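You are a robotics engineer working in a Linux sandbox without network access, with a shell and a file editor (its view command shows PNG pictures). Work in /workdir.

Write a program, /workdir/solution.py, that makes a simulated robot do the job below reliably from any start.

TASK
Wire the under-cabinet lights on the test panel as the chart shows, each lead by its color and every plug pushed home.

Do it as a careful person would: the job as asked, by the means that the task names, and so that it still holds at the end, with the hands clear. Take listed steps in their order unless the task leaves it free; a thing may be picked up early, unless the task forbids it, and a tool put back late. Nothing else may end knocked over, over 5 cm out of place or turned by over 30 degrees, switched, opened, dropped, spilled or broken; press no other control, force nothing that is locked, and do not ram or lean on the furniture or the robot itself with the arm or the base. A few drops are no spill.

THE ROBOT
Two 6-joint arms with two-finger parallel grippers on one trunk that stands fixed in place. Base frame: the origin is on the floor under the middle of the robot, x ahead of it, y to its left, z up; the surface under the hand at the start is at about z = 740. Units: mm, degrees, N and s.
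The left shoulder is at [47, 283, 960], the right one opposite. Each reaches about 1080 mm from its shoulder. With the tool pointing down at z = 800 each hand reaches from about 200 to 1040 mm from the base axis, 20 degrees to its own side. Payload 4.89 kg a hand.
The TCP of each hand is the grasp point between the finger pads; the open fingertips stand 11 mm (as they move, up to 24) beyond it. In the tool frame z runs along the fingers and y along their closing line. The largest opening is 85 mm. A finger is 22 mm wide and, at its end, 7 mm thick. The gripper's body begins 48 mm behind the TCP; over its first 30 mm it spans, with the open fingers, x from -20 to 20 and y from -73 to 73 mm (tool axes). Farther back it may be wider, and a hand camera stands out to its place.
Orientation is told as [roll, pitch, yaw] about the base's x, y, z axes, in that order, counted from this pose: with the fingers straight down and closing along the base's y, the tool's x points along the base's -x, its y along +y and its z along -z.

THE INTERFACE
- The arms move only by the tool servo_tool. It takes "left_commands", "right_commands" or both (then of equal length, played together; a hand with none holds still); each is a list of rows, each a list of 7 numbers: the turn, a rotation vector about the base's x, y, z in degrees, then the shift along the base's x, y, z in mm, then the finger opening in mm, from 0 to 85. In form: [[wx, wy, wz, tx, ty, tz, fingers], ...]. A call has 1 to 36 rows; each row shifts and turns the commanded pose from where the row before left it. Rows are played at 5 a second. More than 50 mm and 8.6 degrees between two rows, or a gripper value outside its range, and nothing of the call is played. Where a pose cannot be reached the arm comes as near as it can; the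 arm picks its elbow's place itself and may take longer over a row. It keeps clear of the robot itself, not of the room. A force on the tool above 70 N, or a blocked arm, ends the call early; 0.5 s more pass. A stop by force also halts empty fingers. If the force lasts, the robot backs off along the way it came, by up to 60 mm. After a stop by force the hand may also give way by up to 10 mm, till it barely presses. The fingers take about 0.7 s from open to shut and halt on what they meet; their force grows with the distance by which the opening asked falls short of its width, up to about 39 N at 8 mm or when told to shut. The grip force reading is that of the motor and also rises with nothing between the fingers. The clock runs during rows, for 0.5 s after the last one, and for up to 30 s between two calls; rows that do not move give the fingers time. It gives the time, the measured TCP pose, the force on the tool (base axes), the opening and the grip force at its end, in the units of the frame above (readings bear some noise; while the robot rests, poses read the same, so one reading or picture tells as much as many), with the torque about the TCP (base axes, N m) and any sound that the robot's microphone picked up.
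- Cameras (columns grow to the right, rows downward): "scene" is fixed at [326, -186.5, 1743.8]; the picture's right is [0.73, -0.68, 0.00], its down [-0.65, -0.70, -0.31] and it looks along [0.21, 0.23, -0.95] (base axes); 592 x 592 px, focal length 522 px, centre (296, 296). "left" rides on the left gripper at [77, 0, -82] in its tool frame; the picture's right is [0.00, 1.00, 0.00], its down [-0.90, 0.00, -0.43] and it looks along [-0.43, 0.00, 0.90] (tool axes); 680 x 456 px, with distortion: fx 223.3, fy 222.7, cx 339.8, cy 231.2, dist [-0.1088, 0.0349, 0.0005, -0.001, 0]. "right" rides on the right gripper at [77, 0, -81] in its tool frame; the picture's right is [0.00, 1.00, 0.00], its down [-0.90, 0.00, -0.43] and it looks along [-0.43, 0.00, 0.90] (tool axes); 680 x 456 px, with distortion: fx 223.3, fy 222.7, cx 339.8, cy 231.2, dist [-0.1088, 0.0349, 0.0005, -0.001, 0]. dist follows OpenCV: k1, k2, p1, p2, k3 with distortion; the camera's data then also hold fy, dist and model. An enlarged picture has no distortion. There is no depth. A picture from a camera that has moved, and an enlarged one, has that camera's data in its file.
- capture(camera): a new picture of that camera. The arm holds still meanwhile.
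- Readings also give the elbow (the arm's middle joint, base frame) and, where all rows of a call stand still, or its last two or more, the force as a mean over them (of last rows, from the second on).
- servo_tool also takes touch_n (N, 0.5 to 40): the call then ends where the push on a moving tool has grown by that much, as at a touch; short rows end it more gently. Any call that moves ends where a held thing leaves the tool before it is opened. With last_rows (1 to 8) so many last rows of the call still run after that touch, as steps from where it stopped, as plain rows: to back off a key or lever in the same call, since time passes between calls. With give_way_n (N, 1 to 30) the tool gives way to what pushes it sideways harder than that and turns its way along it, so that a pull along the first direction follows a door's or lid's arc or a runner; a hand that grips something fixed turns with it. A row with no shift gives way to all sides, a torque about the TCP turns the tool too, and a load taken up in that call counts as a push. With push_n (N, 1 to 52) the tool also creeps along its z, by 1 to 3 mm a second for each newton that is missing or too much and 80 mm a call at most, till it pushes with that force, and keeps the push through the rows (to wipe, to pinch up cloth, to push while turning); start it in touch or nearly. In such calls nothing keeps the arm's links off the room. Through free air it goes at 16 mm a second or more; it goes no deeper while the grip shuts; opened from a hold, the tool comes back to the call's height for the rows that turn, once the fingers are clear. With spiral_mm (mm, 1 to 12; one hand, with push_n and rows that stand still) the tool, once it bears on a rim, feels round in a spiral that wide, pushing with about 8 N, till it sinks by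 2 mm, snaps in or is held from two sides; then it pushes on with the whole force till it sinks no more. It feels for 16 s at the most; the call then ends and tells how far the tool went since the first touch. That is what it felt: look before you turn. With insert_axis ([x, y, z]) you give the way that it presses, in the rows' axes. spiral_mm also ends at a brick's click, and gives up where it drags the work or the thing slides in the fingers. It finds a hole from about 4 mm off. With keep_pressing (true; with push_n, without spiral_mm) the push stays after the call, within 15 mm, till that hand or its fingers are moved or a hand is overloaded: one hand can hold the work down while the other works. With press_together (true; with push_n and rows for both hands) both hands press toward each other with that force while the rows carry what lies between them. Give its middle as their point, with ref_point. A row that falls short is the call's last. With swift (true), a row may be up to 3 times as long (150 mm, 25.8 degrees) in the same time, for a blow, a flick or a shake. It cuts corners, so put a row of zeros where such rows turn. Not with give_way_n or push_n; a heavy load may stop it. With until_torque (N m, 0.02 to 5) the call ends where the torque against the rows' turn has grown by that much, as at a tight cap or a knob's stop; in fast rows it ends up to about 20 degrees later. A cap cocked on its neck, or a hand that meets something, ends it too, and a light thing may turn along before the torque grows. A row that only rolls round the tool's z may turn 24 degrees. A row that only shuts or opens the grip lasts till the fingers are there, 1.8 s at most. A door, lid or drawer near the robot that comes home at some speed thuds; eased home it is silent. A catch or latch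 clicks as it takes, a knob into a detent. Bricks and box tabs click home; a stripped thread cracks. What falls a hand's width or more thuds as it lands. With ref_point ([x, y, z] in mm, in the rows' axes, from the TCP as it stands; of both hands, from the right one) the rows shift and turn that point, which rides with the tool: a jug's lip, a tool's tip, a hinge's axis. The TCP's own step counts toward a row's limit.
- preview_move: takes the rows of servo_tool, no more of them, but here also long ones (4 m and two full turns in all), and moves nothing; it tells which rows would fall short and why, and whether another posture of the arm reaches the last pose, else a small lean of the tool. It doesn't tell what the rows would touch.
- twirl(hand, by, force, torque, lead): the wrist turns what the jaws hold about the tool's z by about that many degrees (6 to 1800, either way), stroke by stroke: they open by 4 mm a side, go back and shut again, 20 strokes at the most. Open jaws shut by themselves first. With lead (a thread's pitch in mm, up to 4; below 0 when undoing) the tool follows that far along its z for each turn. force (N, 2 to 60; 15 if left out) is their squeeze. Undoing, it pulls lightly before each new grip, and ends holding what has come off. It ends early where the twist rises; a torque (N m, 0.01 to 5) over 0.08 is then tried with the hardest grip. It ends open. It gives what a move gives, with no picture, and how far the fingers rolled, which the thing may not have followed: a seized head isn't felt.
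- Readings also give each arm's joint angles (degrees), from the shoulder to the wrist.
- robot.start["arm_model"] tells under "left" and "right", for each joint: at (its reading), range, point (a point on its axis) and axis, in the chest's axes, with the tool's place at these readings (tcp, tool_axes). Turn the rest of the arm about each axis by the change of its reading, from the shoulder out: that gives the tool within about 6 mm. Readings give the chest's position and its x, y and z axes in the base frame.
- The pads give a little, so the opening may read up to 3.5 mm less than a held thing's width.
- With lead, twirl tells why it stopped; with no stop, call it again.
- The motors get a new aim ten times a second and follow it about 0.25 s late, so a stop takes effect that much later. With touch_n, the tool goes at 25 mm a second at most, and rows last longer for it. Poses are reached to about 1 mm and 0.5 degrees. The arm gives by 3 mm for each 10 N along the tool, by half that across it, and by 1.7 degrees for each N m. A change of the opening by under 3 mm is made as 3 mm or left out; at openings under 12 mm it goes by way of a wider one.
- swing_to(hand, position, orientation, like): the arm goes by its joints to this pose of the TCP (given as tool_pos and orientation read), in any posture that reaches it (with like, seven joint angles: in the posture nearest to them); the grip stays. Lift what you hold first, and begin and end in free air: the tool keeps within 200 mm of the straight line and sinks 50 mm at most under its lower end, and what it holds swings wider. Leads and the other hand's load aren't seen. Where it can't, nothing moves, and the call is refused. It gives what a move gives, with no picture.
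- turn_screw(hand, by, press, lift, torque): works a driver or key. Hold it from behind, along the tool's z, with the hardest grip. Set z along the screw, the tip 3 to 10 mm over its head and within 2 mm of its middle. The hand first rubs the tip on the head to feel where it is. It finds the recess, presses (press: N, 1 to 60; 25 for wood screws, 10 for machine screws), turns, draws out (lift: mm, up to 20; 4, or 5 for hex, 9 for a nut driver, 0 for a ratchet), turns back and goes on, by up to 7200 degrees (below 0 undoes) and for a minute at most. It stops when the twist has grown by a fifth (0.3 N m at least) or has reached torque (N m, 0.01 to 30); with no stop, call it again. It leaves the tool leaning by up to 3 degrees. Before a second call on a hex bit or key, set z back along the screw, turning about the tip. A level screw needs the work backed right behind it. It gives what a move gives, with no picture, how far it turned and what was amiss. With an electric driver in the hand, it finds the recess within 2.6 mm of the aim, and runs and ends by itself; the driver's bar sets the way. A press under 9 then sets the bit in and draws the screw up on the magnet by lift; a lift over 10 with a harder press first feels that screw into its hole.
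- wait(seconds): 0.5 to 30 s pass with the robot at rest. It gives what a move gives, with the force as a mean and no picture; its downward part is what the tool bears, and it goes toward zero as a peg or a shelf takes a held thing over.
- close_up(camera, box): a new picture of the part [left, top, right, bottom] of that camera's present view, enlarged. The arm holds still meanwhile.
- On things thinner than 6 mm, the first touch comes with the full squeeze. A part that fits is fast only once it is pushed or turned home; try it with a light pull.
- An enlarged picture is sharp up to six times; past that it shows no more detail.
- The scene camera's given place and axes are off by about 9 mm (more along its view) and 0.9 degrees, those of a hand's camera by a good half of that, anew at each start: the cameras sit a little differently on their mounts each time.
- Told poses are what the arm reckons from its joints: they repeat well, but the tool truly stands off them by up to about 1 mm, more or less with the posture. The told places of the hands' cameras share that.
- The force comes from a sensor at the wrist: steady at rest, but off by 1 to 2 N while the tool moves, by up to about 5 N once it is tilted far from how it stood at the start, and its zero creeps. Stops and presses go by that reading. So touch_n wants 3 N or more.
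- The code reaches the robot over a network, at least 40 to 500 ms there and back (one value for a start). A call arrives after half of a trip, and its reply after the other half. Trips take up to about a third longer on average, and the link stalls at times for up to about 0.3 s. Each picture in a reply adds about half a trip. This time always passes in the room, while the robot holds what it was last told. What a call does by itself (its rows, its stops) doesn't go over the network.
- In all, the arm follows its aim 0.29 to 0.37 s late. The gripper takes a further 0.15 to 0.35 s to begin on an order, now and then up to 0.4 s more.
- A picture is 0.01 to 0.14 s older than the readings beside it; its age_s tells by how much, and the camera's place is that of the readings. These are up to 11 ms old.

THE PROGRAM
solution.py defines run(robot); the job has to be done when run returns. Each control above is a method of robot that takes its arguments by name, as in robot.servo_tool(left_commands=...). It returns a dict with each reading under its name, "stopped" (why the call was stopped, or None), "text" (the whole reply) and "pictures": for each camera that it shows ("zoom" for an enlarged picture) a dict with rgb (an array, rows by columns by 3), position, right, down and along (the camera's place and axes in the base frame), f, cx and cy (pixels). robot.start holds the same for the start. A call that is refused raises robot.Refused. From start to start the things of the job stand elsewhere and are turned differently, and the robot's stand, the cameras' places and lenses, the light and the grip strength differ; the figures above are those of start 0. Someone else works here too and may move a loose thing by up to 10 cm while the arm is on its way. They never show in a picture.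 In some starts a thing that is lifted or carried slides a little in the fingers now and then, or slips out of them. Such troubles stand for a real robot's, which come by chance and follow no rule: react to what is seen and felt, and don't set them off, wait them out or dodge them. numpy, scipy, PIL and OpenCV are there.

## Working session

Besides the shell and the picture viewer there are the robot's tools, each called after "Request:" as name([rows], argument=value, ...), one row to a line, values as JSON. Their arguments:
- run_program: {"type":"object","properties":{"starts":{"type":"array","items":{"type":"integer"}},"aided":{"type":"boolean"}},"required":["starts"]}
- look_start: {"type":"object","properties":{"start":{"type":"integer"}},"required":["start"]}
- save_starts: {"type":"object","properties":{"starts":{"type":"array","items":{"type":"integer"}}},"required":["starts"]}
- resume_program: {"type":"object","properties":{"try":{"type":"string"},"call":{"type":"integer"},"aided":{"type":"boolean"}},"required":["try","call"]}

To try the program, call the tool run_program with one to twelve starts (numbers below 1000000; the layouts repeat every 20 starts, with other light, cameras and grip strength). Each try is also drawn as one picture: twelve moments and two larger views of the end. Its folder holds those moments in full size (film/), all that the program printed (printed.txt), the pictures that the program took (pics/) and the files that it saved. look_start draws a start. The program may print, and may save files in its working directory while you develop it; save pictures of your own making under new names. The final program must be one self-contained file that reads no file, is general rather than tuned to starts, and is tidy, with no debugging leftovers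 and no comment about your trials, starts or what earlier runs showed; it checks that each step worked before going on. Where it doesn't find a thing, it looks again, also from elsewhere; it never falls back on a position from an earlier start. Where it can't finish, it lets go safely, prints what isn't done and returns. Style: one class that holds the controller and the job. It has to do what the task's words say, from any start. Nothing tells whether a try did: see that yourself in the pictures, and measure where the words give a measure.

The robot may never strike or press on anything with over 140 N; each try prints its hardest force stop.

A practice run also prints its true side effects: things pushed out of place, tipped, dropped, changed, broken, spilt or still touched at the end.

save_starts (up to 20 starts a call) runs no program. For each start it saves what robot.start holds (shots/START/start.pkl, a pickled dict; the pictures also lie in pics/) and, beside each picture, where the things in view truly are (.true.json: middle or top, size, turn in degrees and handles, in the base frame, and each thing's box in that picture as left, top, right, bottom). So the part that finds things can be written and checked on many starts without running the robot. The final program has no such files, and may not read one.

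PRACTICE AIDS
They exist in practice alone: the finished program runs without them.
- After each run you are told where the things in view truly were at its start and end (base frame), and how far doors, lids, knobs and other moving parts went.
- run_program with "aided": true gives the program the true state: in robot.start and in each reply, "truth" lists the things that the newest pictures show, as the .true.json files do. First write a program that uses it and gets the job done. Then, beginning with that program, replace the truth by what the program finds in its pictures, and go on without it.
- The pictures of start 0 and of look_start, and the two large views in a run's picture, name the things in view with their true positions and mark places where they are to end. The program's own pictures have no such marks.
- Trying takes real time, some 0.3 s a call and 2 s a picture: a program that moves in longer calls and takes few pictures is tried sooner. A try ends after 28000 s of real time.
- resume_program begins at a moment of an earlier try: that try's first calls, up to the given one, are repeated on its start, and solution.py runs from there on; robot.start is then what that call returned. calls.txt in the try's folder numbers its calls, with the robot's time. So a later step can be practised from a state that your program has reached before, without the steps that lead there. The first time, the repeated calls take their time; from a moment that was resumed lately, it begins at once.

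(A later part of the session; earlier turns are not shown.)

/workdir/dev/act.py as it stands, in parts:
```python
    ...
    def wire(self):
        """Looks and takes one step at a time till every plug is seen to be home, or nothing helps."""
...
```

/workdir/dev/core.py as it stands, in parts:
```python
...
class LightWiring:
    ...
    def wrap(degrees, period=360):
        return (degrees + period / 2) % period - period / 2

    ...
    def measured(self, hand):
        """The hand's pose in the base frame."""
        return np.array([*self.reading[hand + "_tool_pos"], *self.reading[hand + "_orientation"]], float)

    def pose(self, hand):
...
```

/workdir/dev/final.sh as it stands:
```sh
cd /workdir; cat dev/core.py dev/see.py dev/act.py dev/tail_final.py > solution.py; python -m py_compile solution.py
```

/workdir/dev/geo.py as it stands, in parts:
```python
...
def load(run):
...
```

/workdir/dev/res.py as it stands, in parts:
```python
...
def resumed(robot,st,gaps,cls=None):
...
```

```bash
cd /workdir; cat dev/act.py | tail -n +241; cat dev/tail_final.py; cat dev/dbg.py; cat dev/res.py; cat dev/tail_e3.py
```

```text
    def draw_out(self, lead, link):
        """Takes the cord near the free plug of a half-wired lead and lays that end where there is room."""
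        side = 1 if link[1] in lead["sockets"] else -1
        spots = [(distance, spot) for spot in self.spots for distance, _, socket in self.openings(spot, link, 15)
                 if socket in lead["sockets"]]
        if not spots:
            return False
        ends = [{**spot, "path": spot["path"][::side][-25:], "plugs": spot["plugs"][::side][1:]} for _, spot in spots]
        costs = [distance / 20 for distance, _ in spots] - self.clearance(ends, self.others(lead)).clip(0, 35)
        end, options = ends[costs.argmin()]["path"], []
        for rank, (index, hand, yaw) in enumerate(self.cord_holds(lead, len(lead["path"]) - 9)):
            k = max(index - len(lead["path"]), 2 - len(end))
            goal = end[k]
            if np.linalg.norm(goal - lead["path"][0]) > 0.85 * CORD_STEP * index:
                goal = lead["path"][0] + 0.85 * CORD_STEP * index * self.heading(self.bearing(goal - lead["path"][0]))
            swing = side * 180 + self.bearing(end[k + 2] - end[k - 2]) - self.wrap(np.diff(
                [180, *self.bearing(np.diff(lead["path"][:index + 3:2], axis=0))])).sum()
            swing += (0, 0, 60, -60)[self.delays % 4]
            options += [(-share, rank, index, hand, yaw, goal, yaw + share * swing) for share in (1, 0.7, 0.4, 0)
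                        if self.can_work(hand, [*goal, yaw + share * swing])]
        if not options:
            return False
        index, hand, yaw, goal, turn = min(options, key=lambda option: option[:2])[2:]
        hold = self.take_cord(hand, lead, index, yaw)
        if not hold:
            return False
        place, height = hold
        done = self.move(hand, [*place, height + 35, 0, 0, yaw], [*goal, height + 35, 0, 0, turn], step=20)
        self.set_down(hand, goal, turn, height, CORD_GAP)
        return done

    def relax(self, hand, tare):
        """Shifts the hand till it neither pushes nor pulls at what it holds."""
        for _ in range(4):
            load = self.reading[hand + "_force"] - tare
            if np.linalg.norm(load) < 2.5:
                break
            shift = (load / 4).clip(-4, 4)
            self.aim[hand][:3] += shift
            self.servo(hand, [[0, 0, 0, *shift, self.gap[hand]]] + [[0, 0, 0, 0, 0, 0, self.gap[hand]]] * 2)

    def holds_fast(self, hand, tare):
        """Tries the plug that the hand has pushed in with a light pull."""
        self.relax(hand, tare)
        seat, heard = self.from_base(hand, self.aim[hand]), len(self.sounds)
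        if self.move(hand, seat - [5, 0, 0, 0, 0, 0], step=0.3, touch_n=3) or "pop" in self.sounds[heard:]:
            return False
        self.move(hand, seat + [0.5, 0, 0, 0, 0, 0], step=1)
        return True

    def push_home(self, hand, socket, height):
        """Pushes the plug that the hand took at that height into the socket till it snaps.

        A plug on a bent cord may have lain aslant, so a push that jams is made again with the hand tilted.
        """
        v = SOCKETS[socket]
        view = self.close_up(hand, [[u, v + side, SOCKET_H] for u in (-75, 20) for side in (-25, 25)])
        v = self.spot_sockets(view, [socket], 4).get(socket, [0, v])[1]
        for tilt in TILTS:
            cos, sin = self.heading(tilt)
            drop = height - PLUG_RADIUS - PLUG_BODY * abs(sin)
            before, home = ([u - drop * sin, v, SOCKET_H + drop * cos, 0, -tilt, 0] for u in (-31, PUSH_U))
            if not self.move(hand, before, step=4, settle=2) or self.reading[hand + "_finger_gap"] < PLUG_RADIUS:
                return False
            tare, heard = np.array(self.reading[hand + "_force"]), len(self.sounds)
            self.move(hand, home, step=1.5, touch_n=20)
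            if "snap" in self.sounds[heard:]:
                return self.holds_fast(hand, tare)
            self.move(hand, before, step=4)
            self.aim[hand] = self.measured(hand)
        return False

    def plug_in(self, lead, k, socket, hand, yaw):
        """Takes one of the lead's loose plugs and puts it into the socket, or else back."""
        hold = self.take_plug(hand, lead["colour"], lead["plugs"][k], yaw)
        if not hold:
            return False
        (place, yaw, height), v = hold, SOCKETS[socket]
        way = [[*place, CARRY_H, 0, 0, yaw], [-47, v, CARRY_H, 0, 0, 0],
               [-39, v, height + SOCKET_H - PLUG_RADIUS, 0, 0, 0]]
        if self.move(hand, *way, step=22, settle=2) and self.push_home(hand, socket, height):
            self.release(hand, PLUG_GAP)
            self.seated[socket] = lead["colour"]
            return True
        u, v, h, _, _, turn = self.pose(hand)
        self.move(hand, [min(u, -47), v, h, 0, 0, turn], [min(u, -47), v, CARRY_H, 0, 0, turn], step=10)
        self.set_down(hand, place, yaw, height, PLUG_GAP)
        return self.inspect(socket, lead["colour"])

    def press_in(self, hand, socket, missing):
        """Feels for a plug that stands out of the socket by that much and pushes it home. False if there is none."""
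        u, v, h = -PLUG_BODY - 2 - max(missing, 0), SOCKETS[socket], FINGER_REACH + SOCKET_H - PLUG_RADIUS + 1
        self.gap[hand] = PLUG_GAP
        held = (self.travel(hand, [u, v, 90, 0, 0, 0]) and self.move(hand, [u, v, h, 0, 0, 0], step=4, touch_n=4)
                and abs(self.grip(hand, 0) - 2 * PLUG_RADIUS) < 2)
        if held:
            tare = np.array(self.reading[hand + "_force"])
            self.move(hand, [PUSH_U, v, h, 0, 0, 0], step=1.5, touch_n=20)
            held = self.holds_fast(hand, tare)
        self.release(hand, PLUG_GAP)
        return held

    def inspect(self, socket, colour):
        """Makes sure whether a plug is home in the socket: by sight, and by feel where that isn't as expected."""
        v = SOCKETS[socket]
        hand = max(self.hands_for(v), key=lambda hand: self.reaches(hand, [15, v, SOCKET_H, 0, 0, 0]))
        missing = self.depth_missing(hand, socket, colour)
        if socket in self.seated and missing is not None and missing < 2:
            return True
        if (socket in self.seated or missing is not None) and self.press_in(hand, socket, missing or 0):
            self.seated[socket] = colour
        else:
            self.seated.pop(socket, None)
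        return socket in self.seated

    # ------------------------------------------------------------------ the job

    def open_links(self):
        """The links still to be made, a begun one first."""
        links = [link for link in CHART if not set(link[1:]) <= set(self.seated)]
        return sorted(links, key=lambda link: set(link[1:]).isdisjoint(self.seated))

    def clear_away(self, leads, zone):
        """Lays one of the leads outside the zone, near where it will be wanted and out of the way till then."""
        leads = sorted(leads, key=lambda lead: self.cord_grasps(lead, len(lead["path"]) // 2)[0][0])
        lead = leads[self.setbacks // 2 % len(leads)]
        links = self.open_links()
        own = next((link for link in links[1:] if link[0] == lead["colour"]), links[0])
        outlines = np.array([self.outline(spot) for spot in self.spots])
        costs = 6.0 * self.enters(outlines, zone, 8) + 3.0 * self.enters(outlines, zone, 30)
        for link in links[1:]:
            if link is own:
                break
            middle = (SOCKETS[link[1]] + SOCKETS[link[2]]) / 2
            costs += self.enters(outlines, self.zone(self.laid(-306, middle), link), 20)
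        costs += [0.8 * (not self.openings(spot, own, 15))
                  + np.linalg.norm(spot["bend"] - [-306, SOCKETS[own[1]]]) / 1000 for spot in self.spots]
        return self.relay(lead, costs)

    def begin_link(self, link):
        """Takes the next step toward the first plug of a link: makes room, lays its lead ready or plugs it in."""
        outlines = np.array([self.outline(spot) for spot in self.spots])
        vacant = {id(lead): outlines[self.clearance(self.spots, self.others(lead)) > 15] for lead in self.leads}
        homes = [(min(ways)[0], spot) for spot in self.spots if (ways := self.openings(spot, link, 15))]
        gaps = self.clearance([spot for _, spot in homes], [lead for lead in self.leads if lead["sockets"]])
        crowding = (22 - gaps).clip(0) + (38 - gaps).clip(0) / 100
        options = []

        def offer(cost, lead, shape, margin, way):
            zone = self.zone(shape, link)
            blockers = self.in_the_way(lead, zone, margin) if self.delays < 8 else []
            cost += sum(1 + 3 * self.enters(vacant[id(other)], zone, 20).all() for other in blockers)
            if blockers or way:
                options.append((cost, lead, zone, blockers, way))

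        for lead in (lead for lead in self.leads if lead["colour"] == link[0] and not lead["sockets"]):
            for (distance, spot), crowd in zip(homes, crowding):
                detour = np.linalg.norm(lead["path"].mean(0) - spot["bend"])
                offer(1.2 + distance / 300 + crowd + detour / 3000, lead, spot, 20, spot)
            ways = self.openings(lead, link) + (self.rough_openings(lead, link) if self.layings > 1 else [])
            for distance, k, socket in ways if self.setbacks % 4 != 3 else []:
                hold = self.plug_hold(lead, k, socket, 0)
                offer(distance / 300, lead, lead, 8, hold and (k, socket, *hold))
        if not options:
            return False
        _, lead, zone, blockers, way = min(options, key=lambda option: option[0])
        if blockers:
            return self.clear_away(blockers, zone)
        if isinstance(way, tuple):
            return self.plug_in(lead, *way)
        self.layings += 1
        return self.relay(lead, np.array([np.linalg.norm(spot["bend"] - way["bend"]) / 20 for spot in self.spots]))

    def finish_link(self, link):
        """Takes the next step toward the second plug of a link."""
        lead = next((lead for lead in self.leads if set(lead["sockets"]) & set(link[1:])), None)
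        if lead is None:
            return False
        zone = self.zone(lead, link)
        blockers = self.in_the_way(lead, zone, 0)
        if blockers and self.delays < 4:
            return self.clear_away(blockers, zone)
        socket, side = (link[2], 1) if link[1] in self.seated else (link[1], -1)
        if lead["whole"] and self.setbacks % 4 != 3:
            hold = self.plug_hold(lead, 0, socket, self.turning(lead) - 180 * side)
            if hold:
                return self.plug_in(lead, 0, socket, *hold)
        return self.draw_out(lead, link)

    def wire(self):
        """Looks and takes one step at a time till every plug is seen to be home, or nothing helps."""
        for _ in range(70):
            if "pop" in self.sounds or not self.open_links():
                for socket in sorted(self.seated, key=SOCKETS.get):
                    self.inspect(socket, self.seated[socket])
            if not self.open_links() or self.setbacks > 15:
                return
            self.sounds = []
            self.survey()
            self.spots = self.find_spots() or self.spots
            link = self.open_links()[0]
            step = self.begin_link if set(link[1:]).isdisjoint(self.seated) else self.finish_link
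            count = len(self.seated)
            self.setbacks = 0 if step(link) else self.setbacks + 1
            self.delays += 1
            if len(self.seated) != count:
                self.delays = self.layings = 0

    def run(self):
        try:
            if self.find_panel():
                self.wire()
            else:
                print("The panel wasn't found.")
        except self.robot.Refused as refusal:
            print(f"The robot refused a call: {refusal}")
            self.aim = {hand: self.measured(hand) for hand in SIDES}
        for hand in SIDES:
            self.release(hand, max(self.gap[hand], PLUG_GAP))
            self.rest(hand)
        for colour, first, second in self.open_links():
            print(f"Not done: the {colour} lead from {first} to {second}.")


def run(robot):
    LightWiring(robot).run()

import pickle,sys
def say(*a):
    with open('log.txt','a') as f: print(*a,file=f)
def draw(w,m,leads):
    im=np.dstack([m['white']+m['yellow'],m['white']+m['yellow'],m['white']+m['black']]).clip(0,1)*200+40*m['bench'][...,None]
    im=im.astype(np.uint8).copy()
    px=lambda p:np.round((np.array(p)[...,:2]-[MAP_U[0],MAP_V[0]])[...,::-1]).astype(np.int32)
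    for k,l in enumerate(leads):
        cv2.polylines(im,[px(l['path'])],False,[(0,255,0),(255,0,255),(0,200,255),(255,128,0),(255,0,0)][k%5],1)
        for p in l['plugs']: cv2.line(im,px(p),px(p[:2]+30*w.heading(p[2])),(255,0,0),2)
    return im[::-1,::-1,::-1].copy()
def pack(q): return {k:x for k,x in q.items() if k!='rgb'}|{'jpg':cv2.imencode('.png',q['rgb'])[1]}
class Dev(LightWiring):
    ns=0; nk=0; calls=0
    def note(s,*a): say(f"{s.reading['time']:.0f}",*a)
    def servo(s,hand,rows,**o):
        aim=s.aim[hand].copy()
        ok=super().servo(hand,rows,**o); r=s.reading
        extra=[l[:150] for l in r['text'].split('\n') if not l.startswith(('left_','right_','chest','time','left joints','right joints'))]
        say(f"  {r['time']:.0f} {hand[0]} n{len(rows)}",s.pose(hand).round(1).tolist(),r[hand+'_force'],'gap',r[hand+'_finger_gap'],f"e{np.linalg.norm((aim-s.measured(hand))[:3]):.1f}",o or '',*extra,'ASTRAY' if not ok and not r['stopped'] and 'out of reach' not in r['text'] else '')
        return ok
    def overlook(s,hand):
        v=super().overlook(hand); s.ns+=1
        pickle.dump(([pack(q) for q in v],s.frame,s.mount,dict(s.seated)),open(f'sv{s.ns:02d}.pkl','wb'))
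        return v
    def survey(s):
        super().survey()
        cv2.imwrite(f'sv{s.ns:02d}.png',draw(s,s.maps,s.leads))
        pickle.dump((s.frame,s.mount,dict(s.seated),s.leads,s.maps['bench'],s.setbacks,s.active),open(f'st{s.ns:02d}.pkl','wb'))
        s.note(f'SURVEY {s.ns} sb{s.setbacks} d{s.delays} l{s.layings}',' | '.join(f"{l['colour'][0]} {'>'.join(l['sockets'])} c{l['cost']:.0f} {[p.round().astype(int).tolist() for p in l['plugs']]}" for l in s.leads))
    def take_cord(s,hand,lead,index,yaw):
        f=sys._getframe(1); L=f.f_locals
        if f.f_code.co_name=='relay': s.note('RELAY',lead['colour'],lead['path'][index].round(),index-L['middle'],hand,round(yaw),'to',[int(L['u']),int(L['v'])],L['turn'])
        else: s.note('DRAW',lead['colour'],lead['path'][index].round(),index,hand,round(yaw),'to',L['goal'].round(),round(L['turn']))
        r=super().take_cord(hand,lead,index,yaw); s.note('cord',r and (r[0]-lead['path'][index]).round(1)); return r
    def plug_in(s,lead,k,socket,hand,yaw):
        s.note('PLUG',lead['colour'],lead['plugs'][k].round(),round(yaw),hand,socket)
        return super().plug_in(lead,k,socket,hand,yaw)
    def fit_plug(s,read,guess,*a,**k):
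        r=super().fit_plug(read,guess,*a,**k); n=sys._getframe(1).f_code.co_name
        if n!='find_plugs': s.note('plug' if n=='take_plug' else 'inspect',np.round(guess,1),r[0].round(1),round(r[1],2))
        return r
    def press_in(s,hand,socket,missing):
        r=super().press_in(hand,socket,missing); s.note('PRESS',socket,missing,r); return r
    def calibrate(s,hand):
        r=super().calibrate(hand); s.note('calib',hand,r,s.frame[hand].round(1),s.mount[hand].round(1)); return r

class Proxy:
    def __init__(s,robot,start): s._r=robot; s.start=start
    def __getattr__(s,k): return getattr(s._r,k)
def resumed(robot,st,gaps,cls=None):
    frame,mount,seated,leads,bench,sb,active=pickle.load(open(st,'rb'))
    start=dict(robot.start); pics={}
    for h in SIDES:
        r=robot.capture(camera=h); pics[h]=r['pictures'][h]
    n=int(st.split('start')[1].split('/')[0])
    start['pictures']=pics; start.setdefault('arm_model',ARM)
    w=(cls or Dev)(Proxy(robot,start)); w.frame,w.mount,w.seated,w.leads,w.maps,w.active=frame,mount,seated,leads,{'bench':bench},active
    w.gap.update(gaps); return w
ARM={h:{'point':[[60,420*s,0]]} for h,s in SIDES.items()}

def run(robot):
    w=resumed(robot,'/workdir/runs/010_start34/st22.pkl',{'left':16,'right':22})
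    w.wire()
```

```bash
cd /workdir; python dev/mont.py /tmp/m33.png 2 runs/017_start33/sv15.png runs/017_start33/sv16.png runs/017_start33/sv19.png runs/017_start33/sv22.png; cat dev/mont.py
```

```text
import sys
from PIL import Image
out,cols=sys.argv[1],int(sys.argv[2]); fs=sys.argv[3:]
ims=[Image.open(f).convert('RGB') for f in fs]
w=max(i.width for i in ims);h=max(i.height for i in ims)
W=Image.new('RGB',(w*cols,h*((len(ims)+cols-1)//cols)))
for k,i in enumerate(ims): W.paste(i,((k%cols)*w,(k//cols)*h))
W.save(out)
```

View /tmp/m33.png

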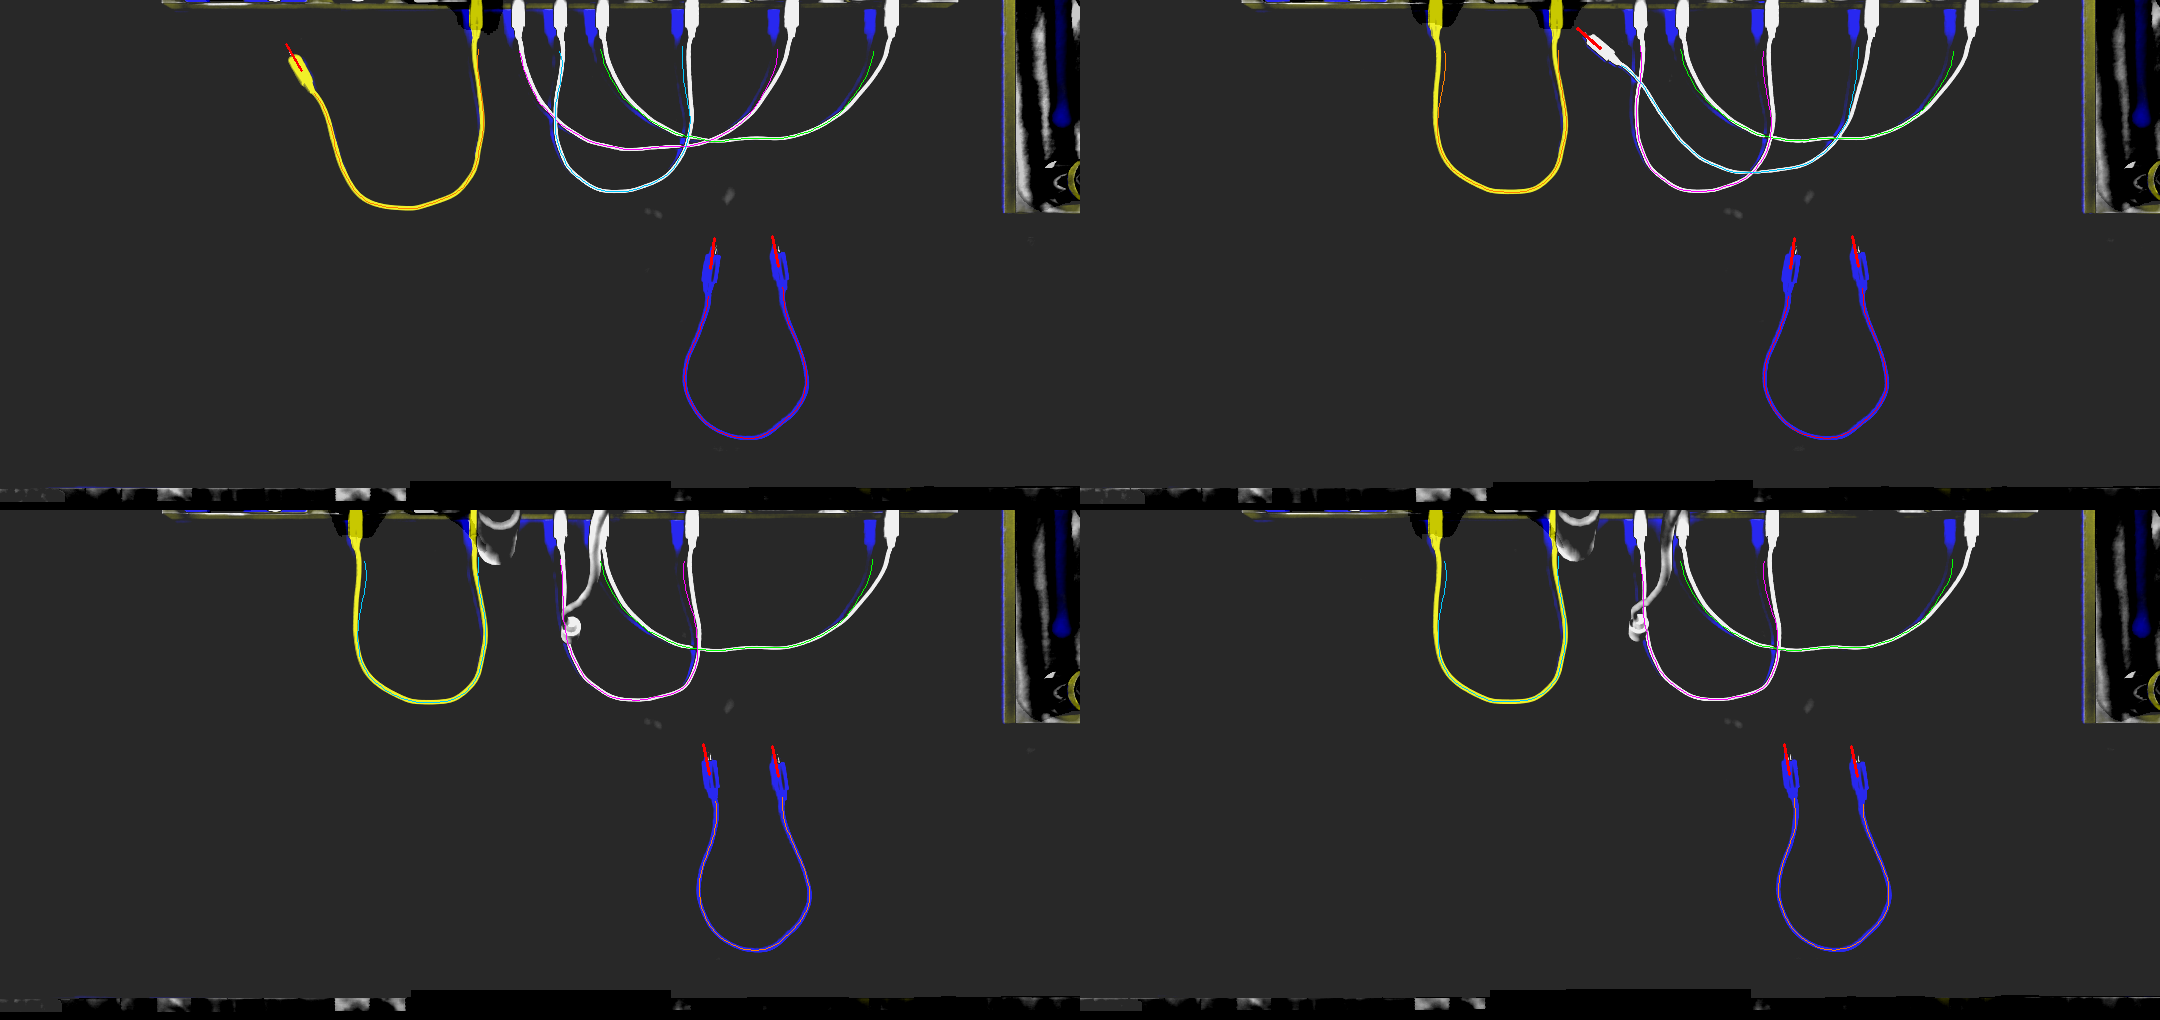

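```bash
cd /workdir; awk '$1>=686 && $1<=830' runs/017_start33/log.txt | cut -c1-200 | head -120; ls runs/017_start33/film
```

```text
  687 l n3 [-44.1, -0.2, 100.0, 0.0, -0.1, 0.3] [0.1, 0.4, -0.4] gap 21.6 e0.4  
687 FAULT pull 1 ['pop']
  691 l n16 [-240.5, 477.8, 379.9, -0.2, -0.2, 0.3] [0.2, 0.2, 0.0] gap 21.6 e1.2  
  694 r n11 [13.7, -354.8, 125.3, -0.1, 0.1, 0.5] [0.3, -0.2, 0.3] gap 21.6 e1.3  
694 inspect [ -18 -355    0] [ -13.2 -354.8    0. ] 0.97
  696 r n4 [15.7, -260.6, 124.8, 0.0, 0.1, -0.0] [0.5, -0.6, 0.0] gap 21.6 e1.0  
696 inspect [ -18 -260    0] [ -13.2 -259.8   -1. ] 0.97
  698 r n4 [14.7, -164.7, 125.1, 0.0, 0.1, -0.0] [0.7, -0.3, -0.5] gap 21.6 e0.4  
698 inspect [ -18 -165    0] [ -13.8 -164.8   -2. ] 0.94
  700 r n3 [15.5, -80.6, 125.3, 0.0, -0.2, -0.0] [0.5, -0.1, 0.0] gap 21.6 e0.8  
700 inspect [-18 -80   0] [-14.  -79.5   2. ] 0.93
  701 r n2 [14.6, -38.9, 124.6, 0.0, -0.2, -0.0] [0.5, -0.4, -0.1] gap 21.6 e1.2  
701 inspect [-18 -40   0] [-14. -40.   1.] 0.93
  703 r n2 [15.4, -0.2, 125.1, -0.3, 0.2, -0.0] [0.7, -0.3, -0.5] gap 21.6 e0.4  
703 inspect [-18   0   0] [-26.8   6.5   6. ] 0.28
  705 r n3 [-16.0, -0.0, 89.9, 0.5, 0.1, -0.1] [0.6, -0.1, 0.3] gap 21.6 e0.1  
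  708 r n12 [-16.2, -0.7, 49.5, 0.1, -0.1, -0.1] [0.5, 0.1, 0.2] gap 21.6 e0.9 {'touch_n': 4} 
  710 r n3 [-15.8, -0.6, 49.9, -0.1, 0.0, 0.3] [0.7, -0.1, 0.1] gap 0.0 e1.1  
  712 r n3 [-15.8, -0.6, 49.9, -0.1, 0.0, 0.3] [0.7, 0.2, 0.2] gap 22.0 e1.1  
  713 r n3 [-15.7, -1.3, 100.6, -0.1, 0.0, 0.3] [0.8, 0.1, -0.6] gap 22.0 e0.9  
713 PRESS 1 0 False
  718 r n17 [-239.8, -561.9, 381.5, 0.0, 0.0, 0.3] [0.7, 0.2, -0.4] gap 22.0 e1.4  
  722 l n15 [14.4, 39.1, 125.0, 0.1, -0.1, 0.3] [0.4, -0.1, -0.3] gap 21.6 e1.0  
722 inspect [-18  40   0] [-13.2  40.   -1. ] 0.94
  724 l n4 [15.3, 155.6, 125.0, 0.0, -0.2, -0.2] [0.5, -0.2, -0.1] gap 21.6 e0.7  
724 inspect [-18 155   0] [-13.5 155.2   1. ] 0.97
  727 l n12 [-150.2, -20.6, 489.6, 0.2, 0.1, 0.3] [0.4, 0.3, -0.2] gap 21.6 e0.8  
727 SURVEY 16 sb0 d0 l0 w 3>PANTRY c5 [] | w 2>SINK c3 [] | w RANGE c2 [[-39, -1, 49]] | y SENSOR>DOOR c3 [] | b  c2 [[-259, -191, -7], [-257, -259, 11]]
727 DRAW white [-109.  -65.] 78 left -143 to [-274. -212.] -196
  737 l n20 [-108.3, -63.7, 109.9, -0.3, -0.1, -143.1] [0.4, -0.1, 0.1] gap 15.5 e0.9  
  739 l n4 [-108.5, -64.3, 35.4, 0.0, 0.4, -143.0] [-0.5, 0.2, 0.3] gap 15.5 e0.9  
  742 l n13 [-108.3, -64.5, 24.2, 0.0, 0.4, -143.0] [0.7, -0.2, 0.5] gap 15.5 e12.2 {'touch_n': 3} stopped in row 8 (left hand): the force on the tool changed by as much as was asked; the commanded po
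  743 l n2 [-108.9, -65.1, 24.4, 0.1, -0.1, -143.0] [0.5, 0.2, 0.5] gap 15.5 e0.7  
  745 l n3 [-108.4, -65.6, 24.7, 0.1, -0.1, -143.0] [0.3, -0.1, 1.3] gap 2.9 e0.7  
745 cord [ 0.3 -0.4]
  749 l n15 [-274.1, -212.8, 59.5, 0.0, -0.2, 164.3] [0.6, 0.1, -0.5] gap 2.9 e0.8  
  750 l n3 [-273.6, -212.7, 55.1, 0.0, -0.2, 164.3] [0.5, 0.1, 0.1] gap 2.5 e0.8  
  753 l n9 [-273.6, -212.9, 26.3, 0.0, -0.3, 164.3] [0.1, -0.2, 2.5] gap 2.5 e1.5 {'touch_n': 4} 
  755 l n3 [-273.6, -212.9, 25.5, 0.0, -0.3, 164.3] [0.2, 0.5, 0.2] gap 16.6 e1.0  
  763 l n36 [-274.1, -212.8, 83.2, 0.0, -0.5, 85.9] [0.2, 0.1, -1.0] gap 20.5 e0.7  heard: pop 
  765 l n10 [-273.1, -212.0, 91.4, 0.5, -0.4, 126.4] [-0.2, 0.0, -1.1] gap 20.2 e8.7  left hand out of reach, approached as far as the arm can: row 6 (row 6: joint 6 at its end (1 is at the shoulder);
  770 l n19 [-239.9, 478.9, 380.1, -0.1, -0.3, 0.1] [0.7, -0.2, -1.3] gap 20.2 e0.4  
  773 r n11 [14.0, -355.2, 126.5, -0.1, 0.1, 0.3] [0.5, 0.0, 0.4] gap 22.0 e1.8  
773 inspect [ -18 -355    0] [ -13.  -354.8   -1. ] 0.97
  775 r n4 [15.2, -260.7, 124.1, 0.0, -0.2, -0.2] [0.1, -0.3, -0.1] gap 22.0 e1.2  
775 inspect [ -18 -260    0] [  -9. -259.   -6.] 0.03
  777 r n3 [-15.7, -259.7, 90.9, -0.3, 0.1, 0.2] [0.5, -0.3, 0.0] gap 22.0 e1.0  
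  780 r n12 [-15.3, -259.5, 48.9, 0.2, 0.1, 0.2] [0.6, -0.6, 0.2] gap 22.0 e0.9 {'touch_n': 4} 
  782 r n3 [-15.3, -259.5, 48.9, 0.2, 0.1, 0.2] [0.6, 0.1, 0.2] gap 0.0 e0.9  
  784 r n3 [-15.3, -259.5, 48.9, 0.2, 0.1, 0.2] [0.7, -0.5, 0.2] gap 22.0 e0.9  
  785 r n3 [-15.0, -259.0, 100.1, 0.6, 0.2, 0.2] [0.7, 0.0, -0.6] gap 22.0 e0.6  
785 PRESS RANGE 0 False
  787 r n4 [14.3, -164.3, 124.6, 0.1, 0.0, 0.2] [0.3, -0.4, -0.5] gap 22.0 e1.1  
787 inspect [ -18 -165    0] [ -13.8 -165.2   -1. ] 0.95
  789 r n3 [15.7, -80.1, 124.7, 0.1, 0.0, 0.2] [0.6, -0.3, -0.5] gap 22.0 e0.7  
789 inspect [-18 -80   0] [-13.5 -79.5   2. ] 0.96
  790 r n2 [14.7, -39.9, 125.7, 0.1, 0.0, -0.3] [0.5, -0.4, 0.1] gap 22.0 e0.7  
790 inspect [-18 -40   0] [-13.8 -40.    1. ] 0.94
  795 r n17 [-237.8, -560.7, 380.4, 0.4, -0.2, 0.2] [0.7, 0.5, -0.1] gap 22.0 e1.3  
  799 l n15 [15.2, 40.6, 125.5, -0.1, -0.3, 0.1] [-0.1, 0.3, 0.1] gap 20.2 e0.8  
799 inspect [-18  40   0] [-13.5  40.2  -1. ] 0.94
  801 l n4 [14.8, 155.3, 124.3, -0.2, 0.3, 0.1] [0.6, -0.1, 0.0] gap 20.2 e0.8  
801 inspect [-18 155   0] [-13.2 155.2   0. ] 0.93
  805 l n12 [-150.0, -19.3, 489.9, -0.2, 0.0, 0.1] [-0.1, 0.3, -1.0] gap 20.2 e0.7  
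  813 l n13 [-240.4, 478.5, 380.4, 0.2, -0.1, -0.4] [0.3, -0.4, -0.4] gap 20.2 e0.7  
  816 r n11 [-119.4, -170.0, 449.5, 0.0, 0.1, 0.2] [0.6, -0.3, -0.5] gap 22.0 e0.8  
  823 r n11 [-239.4, -560.6, 380.0, 0.3, -0.1, 0.2] [0.6, 0.4, -0.3] gap 22.0 e1.2  
  826 l n10 [-120.7, 129.6, 450.2, 0.2, -0.2, -0.4] [-0.1, 0.6, -0.8] gap 20.2 e0.8  
826 SURVEY 19 sb0 d1 l0 w 3>PANTRY c4 [] | w 2>SINK c5 [] | y SENSOR>DOOR c3 [] | b  c3 [[-255, -190, 11], [-257, -259, 11]]
00_0s.png
01_37s.png
02_88s.png
03_132s.png
04_193s.png
05_307s.png
06_428s.png
07_655s.png
08_770s.png
09_902s.png
10_1109s.png
11_1262s.png
```

View /workdir/runs/017_start33/film/09_902s.png

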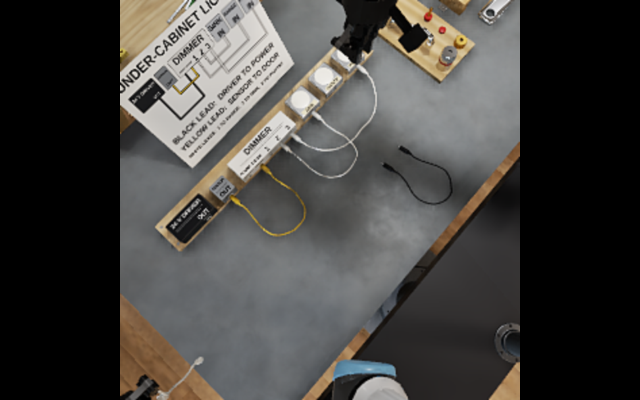

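```bash
cd /workdir/runs; for s in 30 31 32 35 36 37 39; do echo "== $s"; grep -v '^  ' 017_start$s/log.txt | grep -E 'FAULT|RELAY|PLUG|DRAW|PRESS|None' | cut -c1-90 | awk '{printf "%s; ", $0} END {print ""}' | sed 's/  */ /g'; done; head -5 017_start33/calls.txt | cut -c1-300
```

```text
== 30
80 RELAY yellow [-303. -143.] 0 left -74 to [-306, 320] -90; 116 FAULT drop relay [-52. 320. 272. 0. -0. -90.]; 126 RELAY white [-256. -60.] 0 left -70 to [-306, 10] -90; 151 FAULT drop relay [-84. -7. 286. 0. 0. -82.]; 187 PLUG white [ -65. -337. -1.] -1 right PANTRY; 256 PLUG white [ -72. -253. 5.] 5 left 3; 302 RELAY white [-34. 187.] 9 left -4 to [-342, 0] -90; 319 cord None; 323 RELAY white [-80. 141.] 28 left -92 to [-402, 0] -90; 364 RELAY white [-334. 89.] 0 left -178 to [-306, -10] -90; 405 PLUG white [-148. 29. -5.] -5 left 1; 449 PLUG white [-142. -42. 7.] 7 right RANGE; 497 RELAY white [-259. 196.] 0 left -97 to [-342, -10] -90; 541 PLUG white [-178. 22. -5.] -5 left 2; 585 PLUG white [-163. -81. -43.] -43 right SINK; 633 RELAY black [-230. 140.] 0 left -105 to [-426, 20] -90; 661 FAULT drop relay [-216. 138. 150. 0. 0. -105.]; 672 RELAY black [-267. 147.] 0 left -99 to [-426, 20] -90; 713 RELAY yellow [-209. 430.] 0 left -110 to [-306, 180] -90; 753 PLUG yellow [-142. 216. -5.] -5 left SENSOR; 796 PLUG yellow [-107. 137. 7.] 7 left DOOR; 852 FAULT pull 2 ['pop']; 880 PRESS 2 13.0 False; 898 PLUG white [-38. -40. 9.] 9 left 2; 974 RELAY black [-433. 25.] 0 left -100 to [-306, 260] -90; 1014 PLUG black [-146. 291. -11.] -11 left DRIVER; 1055 PLUG black [-113. 209. 9.] 9 left POWER; 
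== 31
86 RELAY white [-284. -425.] 0 right -54 to [-390, -270] -90; 119 FAULT drop relay [-312. -270. 188. 0. 0. -90.]; 130 RELAY yellow [-225. -131.] 0 left -119 to [-318, 450] -90; 169 FAULT drop relay [-111. 450. 235. 0. 0. -90.]; 181 PLUG white [-88. -5. -7.] -7 right 3; 232 PLUG white [-104. -90. -1.] -1 right PANTRY; 282 PLUG white [-239. -312. -3.] -3 right RANGE; 329 PLUG white [-207. -213. 71.] 71 right 1; 378 RELAY white [-279. 332.] 0 left -96 to [-354, -20] -90; 425 PLUG white [-186. 10. -7.] -7 left 2; 471 RELAY black [-252. 109.] 0 left -91 to [-318, 240] -90; 512 PLUG white [-173. -88. -57.] -57 right SINK; 563 RELAY yellow [-293. 443.] 0 left -87 to [-306, 50] -90; 612 PLUG yellow [-137. 19. 5.] 5 left DOOR; 660 PLUG yellow [-126. 98. 21.] 21 left SENSOR; 707 PLUG black [-162. 273. -11.] -11 left DRIVER; 757 PLUG black [-139. 186. -27.] -27 left POWER; 
== 32
67 RELAY white [-266. -321.] 0 right -101 to [-414, -270] -90; 93 FAULT drop relay [-300. -270. 210. 0. 0. -90.]; 102 RELAY yellow [-264. -144.] 0 left -104 to [-366, 310] -90; 146 PLUG white [-71. -31. 31.] 31 left 3; 182 PLUG white [ -90. -118. 35.] 35 right PANTRY; 221 RELAY white [-292. 186.] 0 left -83 to [-306, 0] -90; 259 PLUG white [-137. 28. -5.] -5 left 1; 294 PLUG white [-115. -49. -13.] -13 right RANGE; 336 RELAY white [-424. -257.] 0 right -85 to [-366, -210] -90; 353 FAULT drop relay [-393. -260. 185. 0. 0. -85.]; 362 RELAY white [-484. -248.] 0 right -105 to [-366, -210] -90; 397 PLUG white [-199. -242. 5.] 5 right SINK; 414 FAULT drop plug_in [-133. -207. 85. 0. 0. 4.]; 432 PLUG white [-206. -178. -3.] -3 right 2; 467 DRAW white [-189. -207.] 86 right -12 to [-241. -53.] 20; 494 PLUG white [-176. -58. -5.] -5 right SINK; 531 RELAY black [-248. 140.] 0 left -94 to [-306, 440] -90; 570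 RELAY yellow [-375. 309.] 0 left -93 to [-306, 180] -90; 604 PLUG yellow [-136. 207. -1.] -1 left SENSOR; 643 PLUG yellow [-102. 134. 3.] 3 left DOOR; 679 RELAY black [-315. 439.] 0 left -91 to [-306, 260] -90; 714 PLUG black [-133. 285. -7.] -7 left DRIVER; 747 PLUG black [-112. 211. 11.] 11 left POWER; 
== 35
68 RELAY white [-227. -79.] 0 right -64 to [-318, 0] -90; 87 FAULT drop relay [-66. -5. 286. 0. 0. -85.]; 112 RELAY yellow [-228. -146.] 0 right -98 to [-414, 30] -90; 165 RELAY white [-240. -445.] 0 right -58 to [-306, -360] -90; 215 PLUG white [-146. -402. 3.] 3 right PANTRY; 269 PLUG white [-118. -313. 5.] 5 left 3; 326 RELAY white [-53. 160.] -25 right -105 to [-402, -260] -90; 367 RELAY white [-350. -181.] 0 right 11 to [-354, -280] 90; 401 PLUG white [-211. -295. 23.] 23 right RANGE; 439 PLUG white [-177. -223. 57.] 57 right 1; 476 RELAY white [-279. 282.] 0 left -98 to [-366, -180] -90; 505 FAULT drop relay [ -75. -180. 256. 0. 0. -90.]; 514 PLUG white [ -83. -222. 27.] 27 right SINK; 560 DRAW white [-159. -161.] 83 right -10 to [-264. -152.] -25; 587 PLUG white [-187. -157. -7.] -7 right 2; 602 FAULT drop plug_in [-190. -157. 48. 0. 0. -8.]; 621 PLUG white [-180. -149. 1.] 1 right 2; 658 RELAY black [-253. 160.] 0 left -109 to [-306, 240] -90; 696 RELAY yellow [-423. 27.] 0 left -85 to [-306, 50] -90; 730 PLUG yellow [-142. 21. 7.] 7 left DOOR; 769 PLUG yellow [-133. 98. 23.] 23 left SENSOR; 814 FAULT pull 2 ['pop']; 838 PRESS 2 0 False; 853 PLUG white [-49. -48. -9.] -9 left 2; 915 PLUG black [-146. 272. -13.] -13 left DRIVER; 953 DRAW black [-188. 203.] 84 left -11 to [-193. 217.] 23; 981 PLUG black [-126. 221. 15.] 15 left POWER; 
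== 36
73 RELAY white [-254. -58.] 0 right -78 to [-306, 10] -90; 110 RELAY yellow [-239. -168.] 0 left -112 to [-318, 300] -90; 146 FAULT drop relay [-142. 300. 225. 0. 0. -90.]; 156 PLUG white [-113. -403. -21.] -21 right PANTRY; 201 PLUG white [ -89. -319. -21.] -21 right 3; 237 PLUG white [-142. 40. -9.] -9 right 1; 277 PLUG white [-130. -47. -15.] -15 right RANGE; 317 RELAY white [-301. 164.] 0 left -84 to [-354, 0] -90; 368 RELAY white [-163. 234.] 9 left -9 to [-354, 0] -90; 379 cord None; 383 RELAY white [-168. 230.] 7 left -2 to [-354, 0] -90; 420 PLUG white [-182. 33. -33.] -33 left 2; 471 PLUG white [-178. -85. -57.] -57 right SINK; 510 RELAY black [-231. 175.] 0 left -100 to [-354, 410] -90; 552 RELAY yellow [-305. 268.] 0 left -81 to [-306, 180] -90; 588 PLUG yellow [-146. 216. -9.] -9 left SENSOR; 623 PLUG yellow [-111. 130. 1.] 1 left DOOR; 679 FAULT pull SINK ['pop']; 696 PRESS SINK 13.0 False; 716 PLUG white [ -38. -166. -7.] -7 right SINK; 780 RELAY black [-363. 413.] 0 left -94 to [-306, 260] -90; 818 PLUG black [-133. 287. -13.] -13 left DRIVER; 857 PLUG black [-118. 206. -7.] -7 left POWER; 
== 37
77 RELAY white [-210. -38.] 0 left -79 to [-390, 180] -90; 108 FAULT drop relay [-129. 180. 247. 0. 0. -90.]; 119 RELAY yellow [-259. -129.] 0 left -123 to [-390, 450] -90; 164 PLUG white [-105. -373. 13.] 13 right PANTRY; 210 PLUG white [-130. -290. 19.] 19 right 3; 252 RELAY black [-302. 68.] 0 left -103 to [-414, -230] -90; 284 FAULT drop relay [-123. -230. 272. 0. -0. -90.]; 294 RELAY black [ -34. -411.] 10 right -11 to [-414, -230] -90; 338 RELAY white [-299. 247.] 0 left -99 to [-306, 20] -90; 365 FAULT drop relay [-180. 207. 278. 0. 0. -99.]; 398 RELAY white [-313. 83.] 0 left -74 to [-306, 20] -90; 436 PLUG white [-138. 51. -5.] -5 left 1; 479 PLUG white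 [-105. -25. -1.] -1 right RANGE; 526 RELAY white [-291. 368.] 0 left -118 to [-354, 0] -90; 570 PLUG white [-188. 33. -5.] -5 left 2; 611 PLUG white [-167. -77. -49.] -49 right SINK; 657 RELAY yellow [-400. 447.] 0 left -88 to [-306, 180] -90; 700 PLUG yellow [-143. 210. -9.] -9 left SENSOR; 744 PLUG yellow [-109. 124. -1.] -1 left DOOR; 794 FAULT pull DOOR ['pop']; 832 PRESS DOOR 13.0 False; 838 PLUG yellow [-38. 41. -11.] -11 left DOOR; 909 RELAY black [-414. -269.] 0 left -56 to [-306, 260] -90; 951 PLUG black [-135. 290. -9.] -9 left DRIVER; 994 PLUG black [-115. 205. -7.] -7 left POWER; 
== 39
70 RELAY white [-242. -366.] 0 right -86 to [-390, 100] -90; 109 RELAY yellow [-225. -215.] 0 left -76 to [-306, 450] -90; 153 RELAY black [-304. -32.] 0 right -82 to [-426, -290] -90; 185 FAULT drop relay [-312. -290. 210. 0. 0. -90.]; 195 RELAY white [-238. -32.] 0 left -74 to [-306, -60] -90; 232 PLUG white [-137. -26. -3.] -3 left 3; 269 PLUG white [-117. -115. -3.] -3 right PANTRY; 312 PLUG white [-219. 132. -3.] -3 left 1; 354 PLUG white [-188. 3. -71.] -71 right RANGE; 397 RELAY white [-235. 347.] 0 left -108 to [-354, 0] -90; 437 PLUG white [-191. 27. -9.] -9 left 2; 474 PLUG white [-167. -76. -49.] -49 right SINK; 515 RELAY yellow [-317. 448.] 0 left -88 to [-306, 180] -90; 555 PLUG yellow [-139. 215. -1.] -1 left SENSOR; 593 PLUG yellow [-107. 134. 3.] 3 left DOOR; 629 RELAY black [-445. -302.] 0 right -86 to [-390, 100] -90; 660 FAULT drop relay [-253. 100. 220. 0. 0. -90.]; 670 PLUG black [-225. 58. -15.] -15 left POWER; 708 DRAW black [-218. 88.] 86 left 53 to [-193. 223.] -23; 736 PLUG black [-130. 221. 25.] 25 left DRIVER; 
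1 2.4 s servo_tool
2 5.1 s servo_tool
3 8.6 s servo_tool
4 8.8 s capture
5 11.6 s servo_tool
```

```bash
cd /workdir; python - <<'E'
import pickle,glob
for f in sorted(glob.glob('shots/*/start.pkl'))[:40]:
    s=pickle.load(open(f,'rb'))
    print(f,[ (s[h+'_joint angles'],s[h+'_orientation'][2]) for h in ('left','right')])
print(s.keys()); print(s['arm_model']['left'])
E
sed -n 1,400p runs/017_start33/calls.txt | awk '$2>=718 && $2<=740'
```

```text
shots/0/start.pkl [([5.4, -4.1, 0.0, 99.3, 95.2, 90.1, 5.6], 0.2), ([-4.3, 11.4, 0.0, 92.1, 103.5, 90.0, -4.4], 0.1)]
shots/1/start.pkl [([-3.4, 8.3, 0.0, 91.9, 100.2, 90.0, -3.3], 0.0), ([8.8, -0.1, 0.0, 100.3, 100.0, 89.9, 9.0], -0.1)]
shots/10/start.pkl [([-0.9, 4.1, 0.0, 92.7, 96.7, 90.0, -0.9], 0.0), ([8.9, 13.1, 0.0, 83.8, 96.9, 90.0, 8.9], 0.0)]
shots/11/start.pkl [([-3.7, 7.4, 0.0, 94.1, 101.7, 90.0, -3.6], 0.0), ([7.2, 10.7, 0.0, 83.1, 93.8, 90.0, 7.2], 0.0)]
shots/12/start.pkl [([1.7, -7.1, 0.0, 107.0, 99.8, 90.0, 1.7], 0.0), ([11.7, 2.5, 0.0, 95.6, 98.2, 90.0, 11.8], 0.0)]
shots/13/start.pkl [([3.3, 13.4, 0.0, 83.9, 97.2, 90.0, 3.3], 0.0), ([10.6, 3.2, 0.0, 104.0, 107.1, 90.0, 10.5], 0.1)]
shots/14/start.pkl [([-2.3, 19.0, 0.0, 80.0, 99.0, 90.0, -2.2], 0.0), ([-2.0, 5.5, 0.0, 98.7, 104.2, 90.0, -2.1], 0.0)]
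shots/15/start.pkl [([2.2, 9.6, 0.0, 85.7, 95.3, 90.0, 2.3], 0.1), ([-2.2, 17.3, 0.0, 89.8, 107.2, 90.0, -2.2], 0.0)]
shots/16/start.pkl [([-1.5, 5.5, 0.0, 91.7, 97.2, 90.0, -1.5], 0.0), ([13.0, 5.3, 0.0, 100.5, 105.8, 90.0, 13.1], 0.0)]
shots/17/start.pkl [([-14.6, 13.3, 0.0, 82.5, 95.8, 90.0, -14.6], 0.0), ([11.7, 16.3, 0.0, 88.0, 104.2, 90.0, 11.6], 0.1)]
shots/18/start.pkl [([16.6, 17.8, 0.0, 88.8, 106.6, 90.0, 16.6], 0.0), ([-1.3, 7.9, 0.0, 91.0, 98.9, 90.0, -1.4], 0.1)]
shots/19/start.pkl [([-8.0, 6.0, 0.0, 97.3, 103.3, 90.0, -8.0], 0.0), ([14.1, 7.4, 0.0, 101.6, 109.0, 90.0, 14.1], 0.0)]
shots/2/start.pkl [([-2.4, 2.8, 0.0, 99.9, 102.7, 90.0, -2.4], 0.0), ([15.4, 6.2, 0.0, 90.6, 96.9, 90.0, 15.4], 0.0)]
shots/3/start.pkl [([8.7, 6.7, 0.0, 91.1, 97.7, 90.0, 8.7], 0.0), ([-5.8, 15.8, 0.0, 81.6, 97.4, 90.0, -5.8], 0.0)]
shots/4/start.pkl [([9.3, 12.3, 0.0, 95.5, 107.9, 90.0, 9.3], 0.0), ([14.2, 5.1, 0.0, 92.8, 98.0, 90.0, 14.2], 0.0)]
shots/5/start.pkl [([-5.7, 11.5, 0.0, 95.5, 107.0, 90.0, -5.7], 0.0), ([6.1, 3.4, 0.0, 91.1, 94.4, 90.0, 6.1], 0.0)]
shots/6/start.pkl [([-5.7, 7.2, 0.0, 99.2, 106.4, 90.0, -5.7], 0.0), ([10.7, 9.2, 0.0, 87.6, 96.8, 90.0, 10.7], 0.0)]
shots/7/start.pkl [([5.2, -3.7, 0.0, 103.9, 100.1, 90.0, 5.2], 0.0), ([10.9, 2.8, 0.0, 102.0, 104.7, 90.0, 10.9], 0.1)]
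shots/8/start.pkl [([-7.1, 10.1, 0.0, 85.6, 95.7, 89.9, -7.1], 0.0), ([11.9, 3.5, 0.0, 99.5, 103.0, 90.0, 11.9], 0.0)]
shots/9/start.pkl [([3.8, -3.9, 0.0, 109.5, 105.6, 90.0, 3.8], 0.1), ([-2.7, 10.3, 0.0, 86.0, 96.4, 90.0, -2.6], 0.0)]
dict_keys(['stopped', 'text', 'time', 'left_tool_pos', 'left_orientation', 'left_force', 'left_moment', 'left_finger_gap', 'left_grip_force', 'left_joint angles', 'left_elbow', 'right_tool_pos', 'right_orientation', 'right_force', 'right_moment', 'right_finger_gap', 'right_grip_force', 'right_joint angles', 'right_elbow', 'chest position', 'chest axes', 'pictures', 'arm_model'])
{'at': [3.81, -3.88, 0.0, 109.51, 105.57, 90.0, 3.84], 'range': [[-170.0, 170.0], [-95.0, 112.0], [0.0, 0.0], [2.0, 164.0], [-66.0, 273.0], [-170.0, 170.0], [-175.0, 175.0]], 'point': [[60.0, 420.0, 0.0], [50.8, 282.3, 0.0], [50.8, 282.3, 0.0], [30.8, 414.9, 424.0], [407.5, 389.8, 318.4], [399.1, 263.1, 318.4], [498.7, 256.5, 218.3]], 'axis': [[0.0, 0.0, -1.0], [0.0665, 0.9978, 0.0], [0.0, 0.0, 0.0], [0.0665, 0.9978, 0.0], [-0.0665, -0.9978, 0.0], [0.9978, -0.0665, -0.0011], [0.0011, 0.0, 1.0]], 'slides': [False, False, False, False, False, False, False], 'tcp': [498.6, 256.5, 76.3], 'tool_axes': [[-1.0, -0.0006, 0.0011], [-0.0006, 1.0, 0.0], [-0.0011, 0.0, -1.0]]}
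393 721.6 s servo_tool
394 721.8 s close_up
395 723.6 s servo_tool
396 723.8 s close_up
397 727.2 s servo_tool
398 727.5 s close_up
399 727.8 s close_up
400 728.1 s close_up
```

```bash
cd /workdir; python - <<'E'
p='dev/core.py'; s=open(p).read()
old='''        """The hand's pose in the base frame."""
        return np.array([*self.reading[hand + "_tool_pos"], *self.reading[hand + "_orientation"]], float)
'''
new='''        """The hand's pose in the base frame. Its yaw runs on past half a turn, as the wrist does."""
        *tilt, yaw = self.reading[hand + "_orientation"]
        joints = self.reading[hand + "_joint angles"]
        wound = joints[-1] - joints[0]
        return np.array([*self.reading[hand + "_tool_pos"], *tilt, wound + self.wrap(yaw - wound)], float)
'''
assert old in s; open(p,'w').write(s.replace(old,new))
E
cat > dev/tail_e3.py <<'E'

def run(robot):
    w=resumed(robot,'/workdir/runs/017_start33/st16.pkl',{'left':22,'right':22})
    w.wire()
E
cat dev/core.py dev/see.py dev/act.py dev/dbg.py dev/res.py dev/tail_e3.py > solution.py; python -m py_compile solution.py
```

```text
(no output)
```

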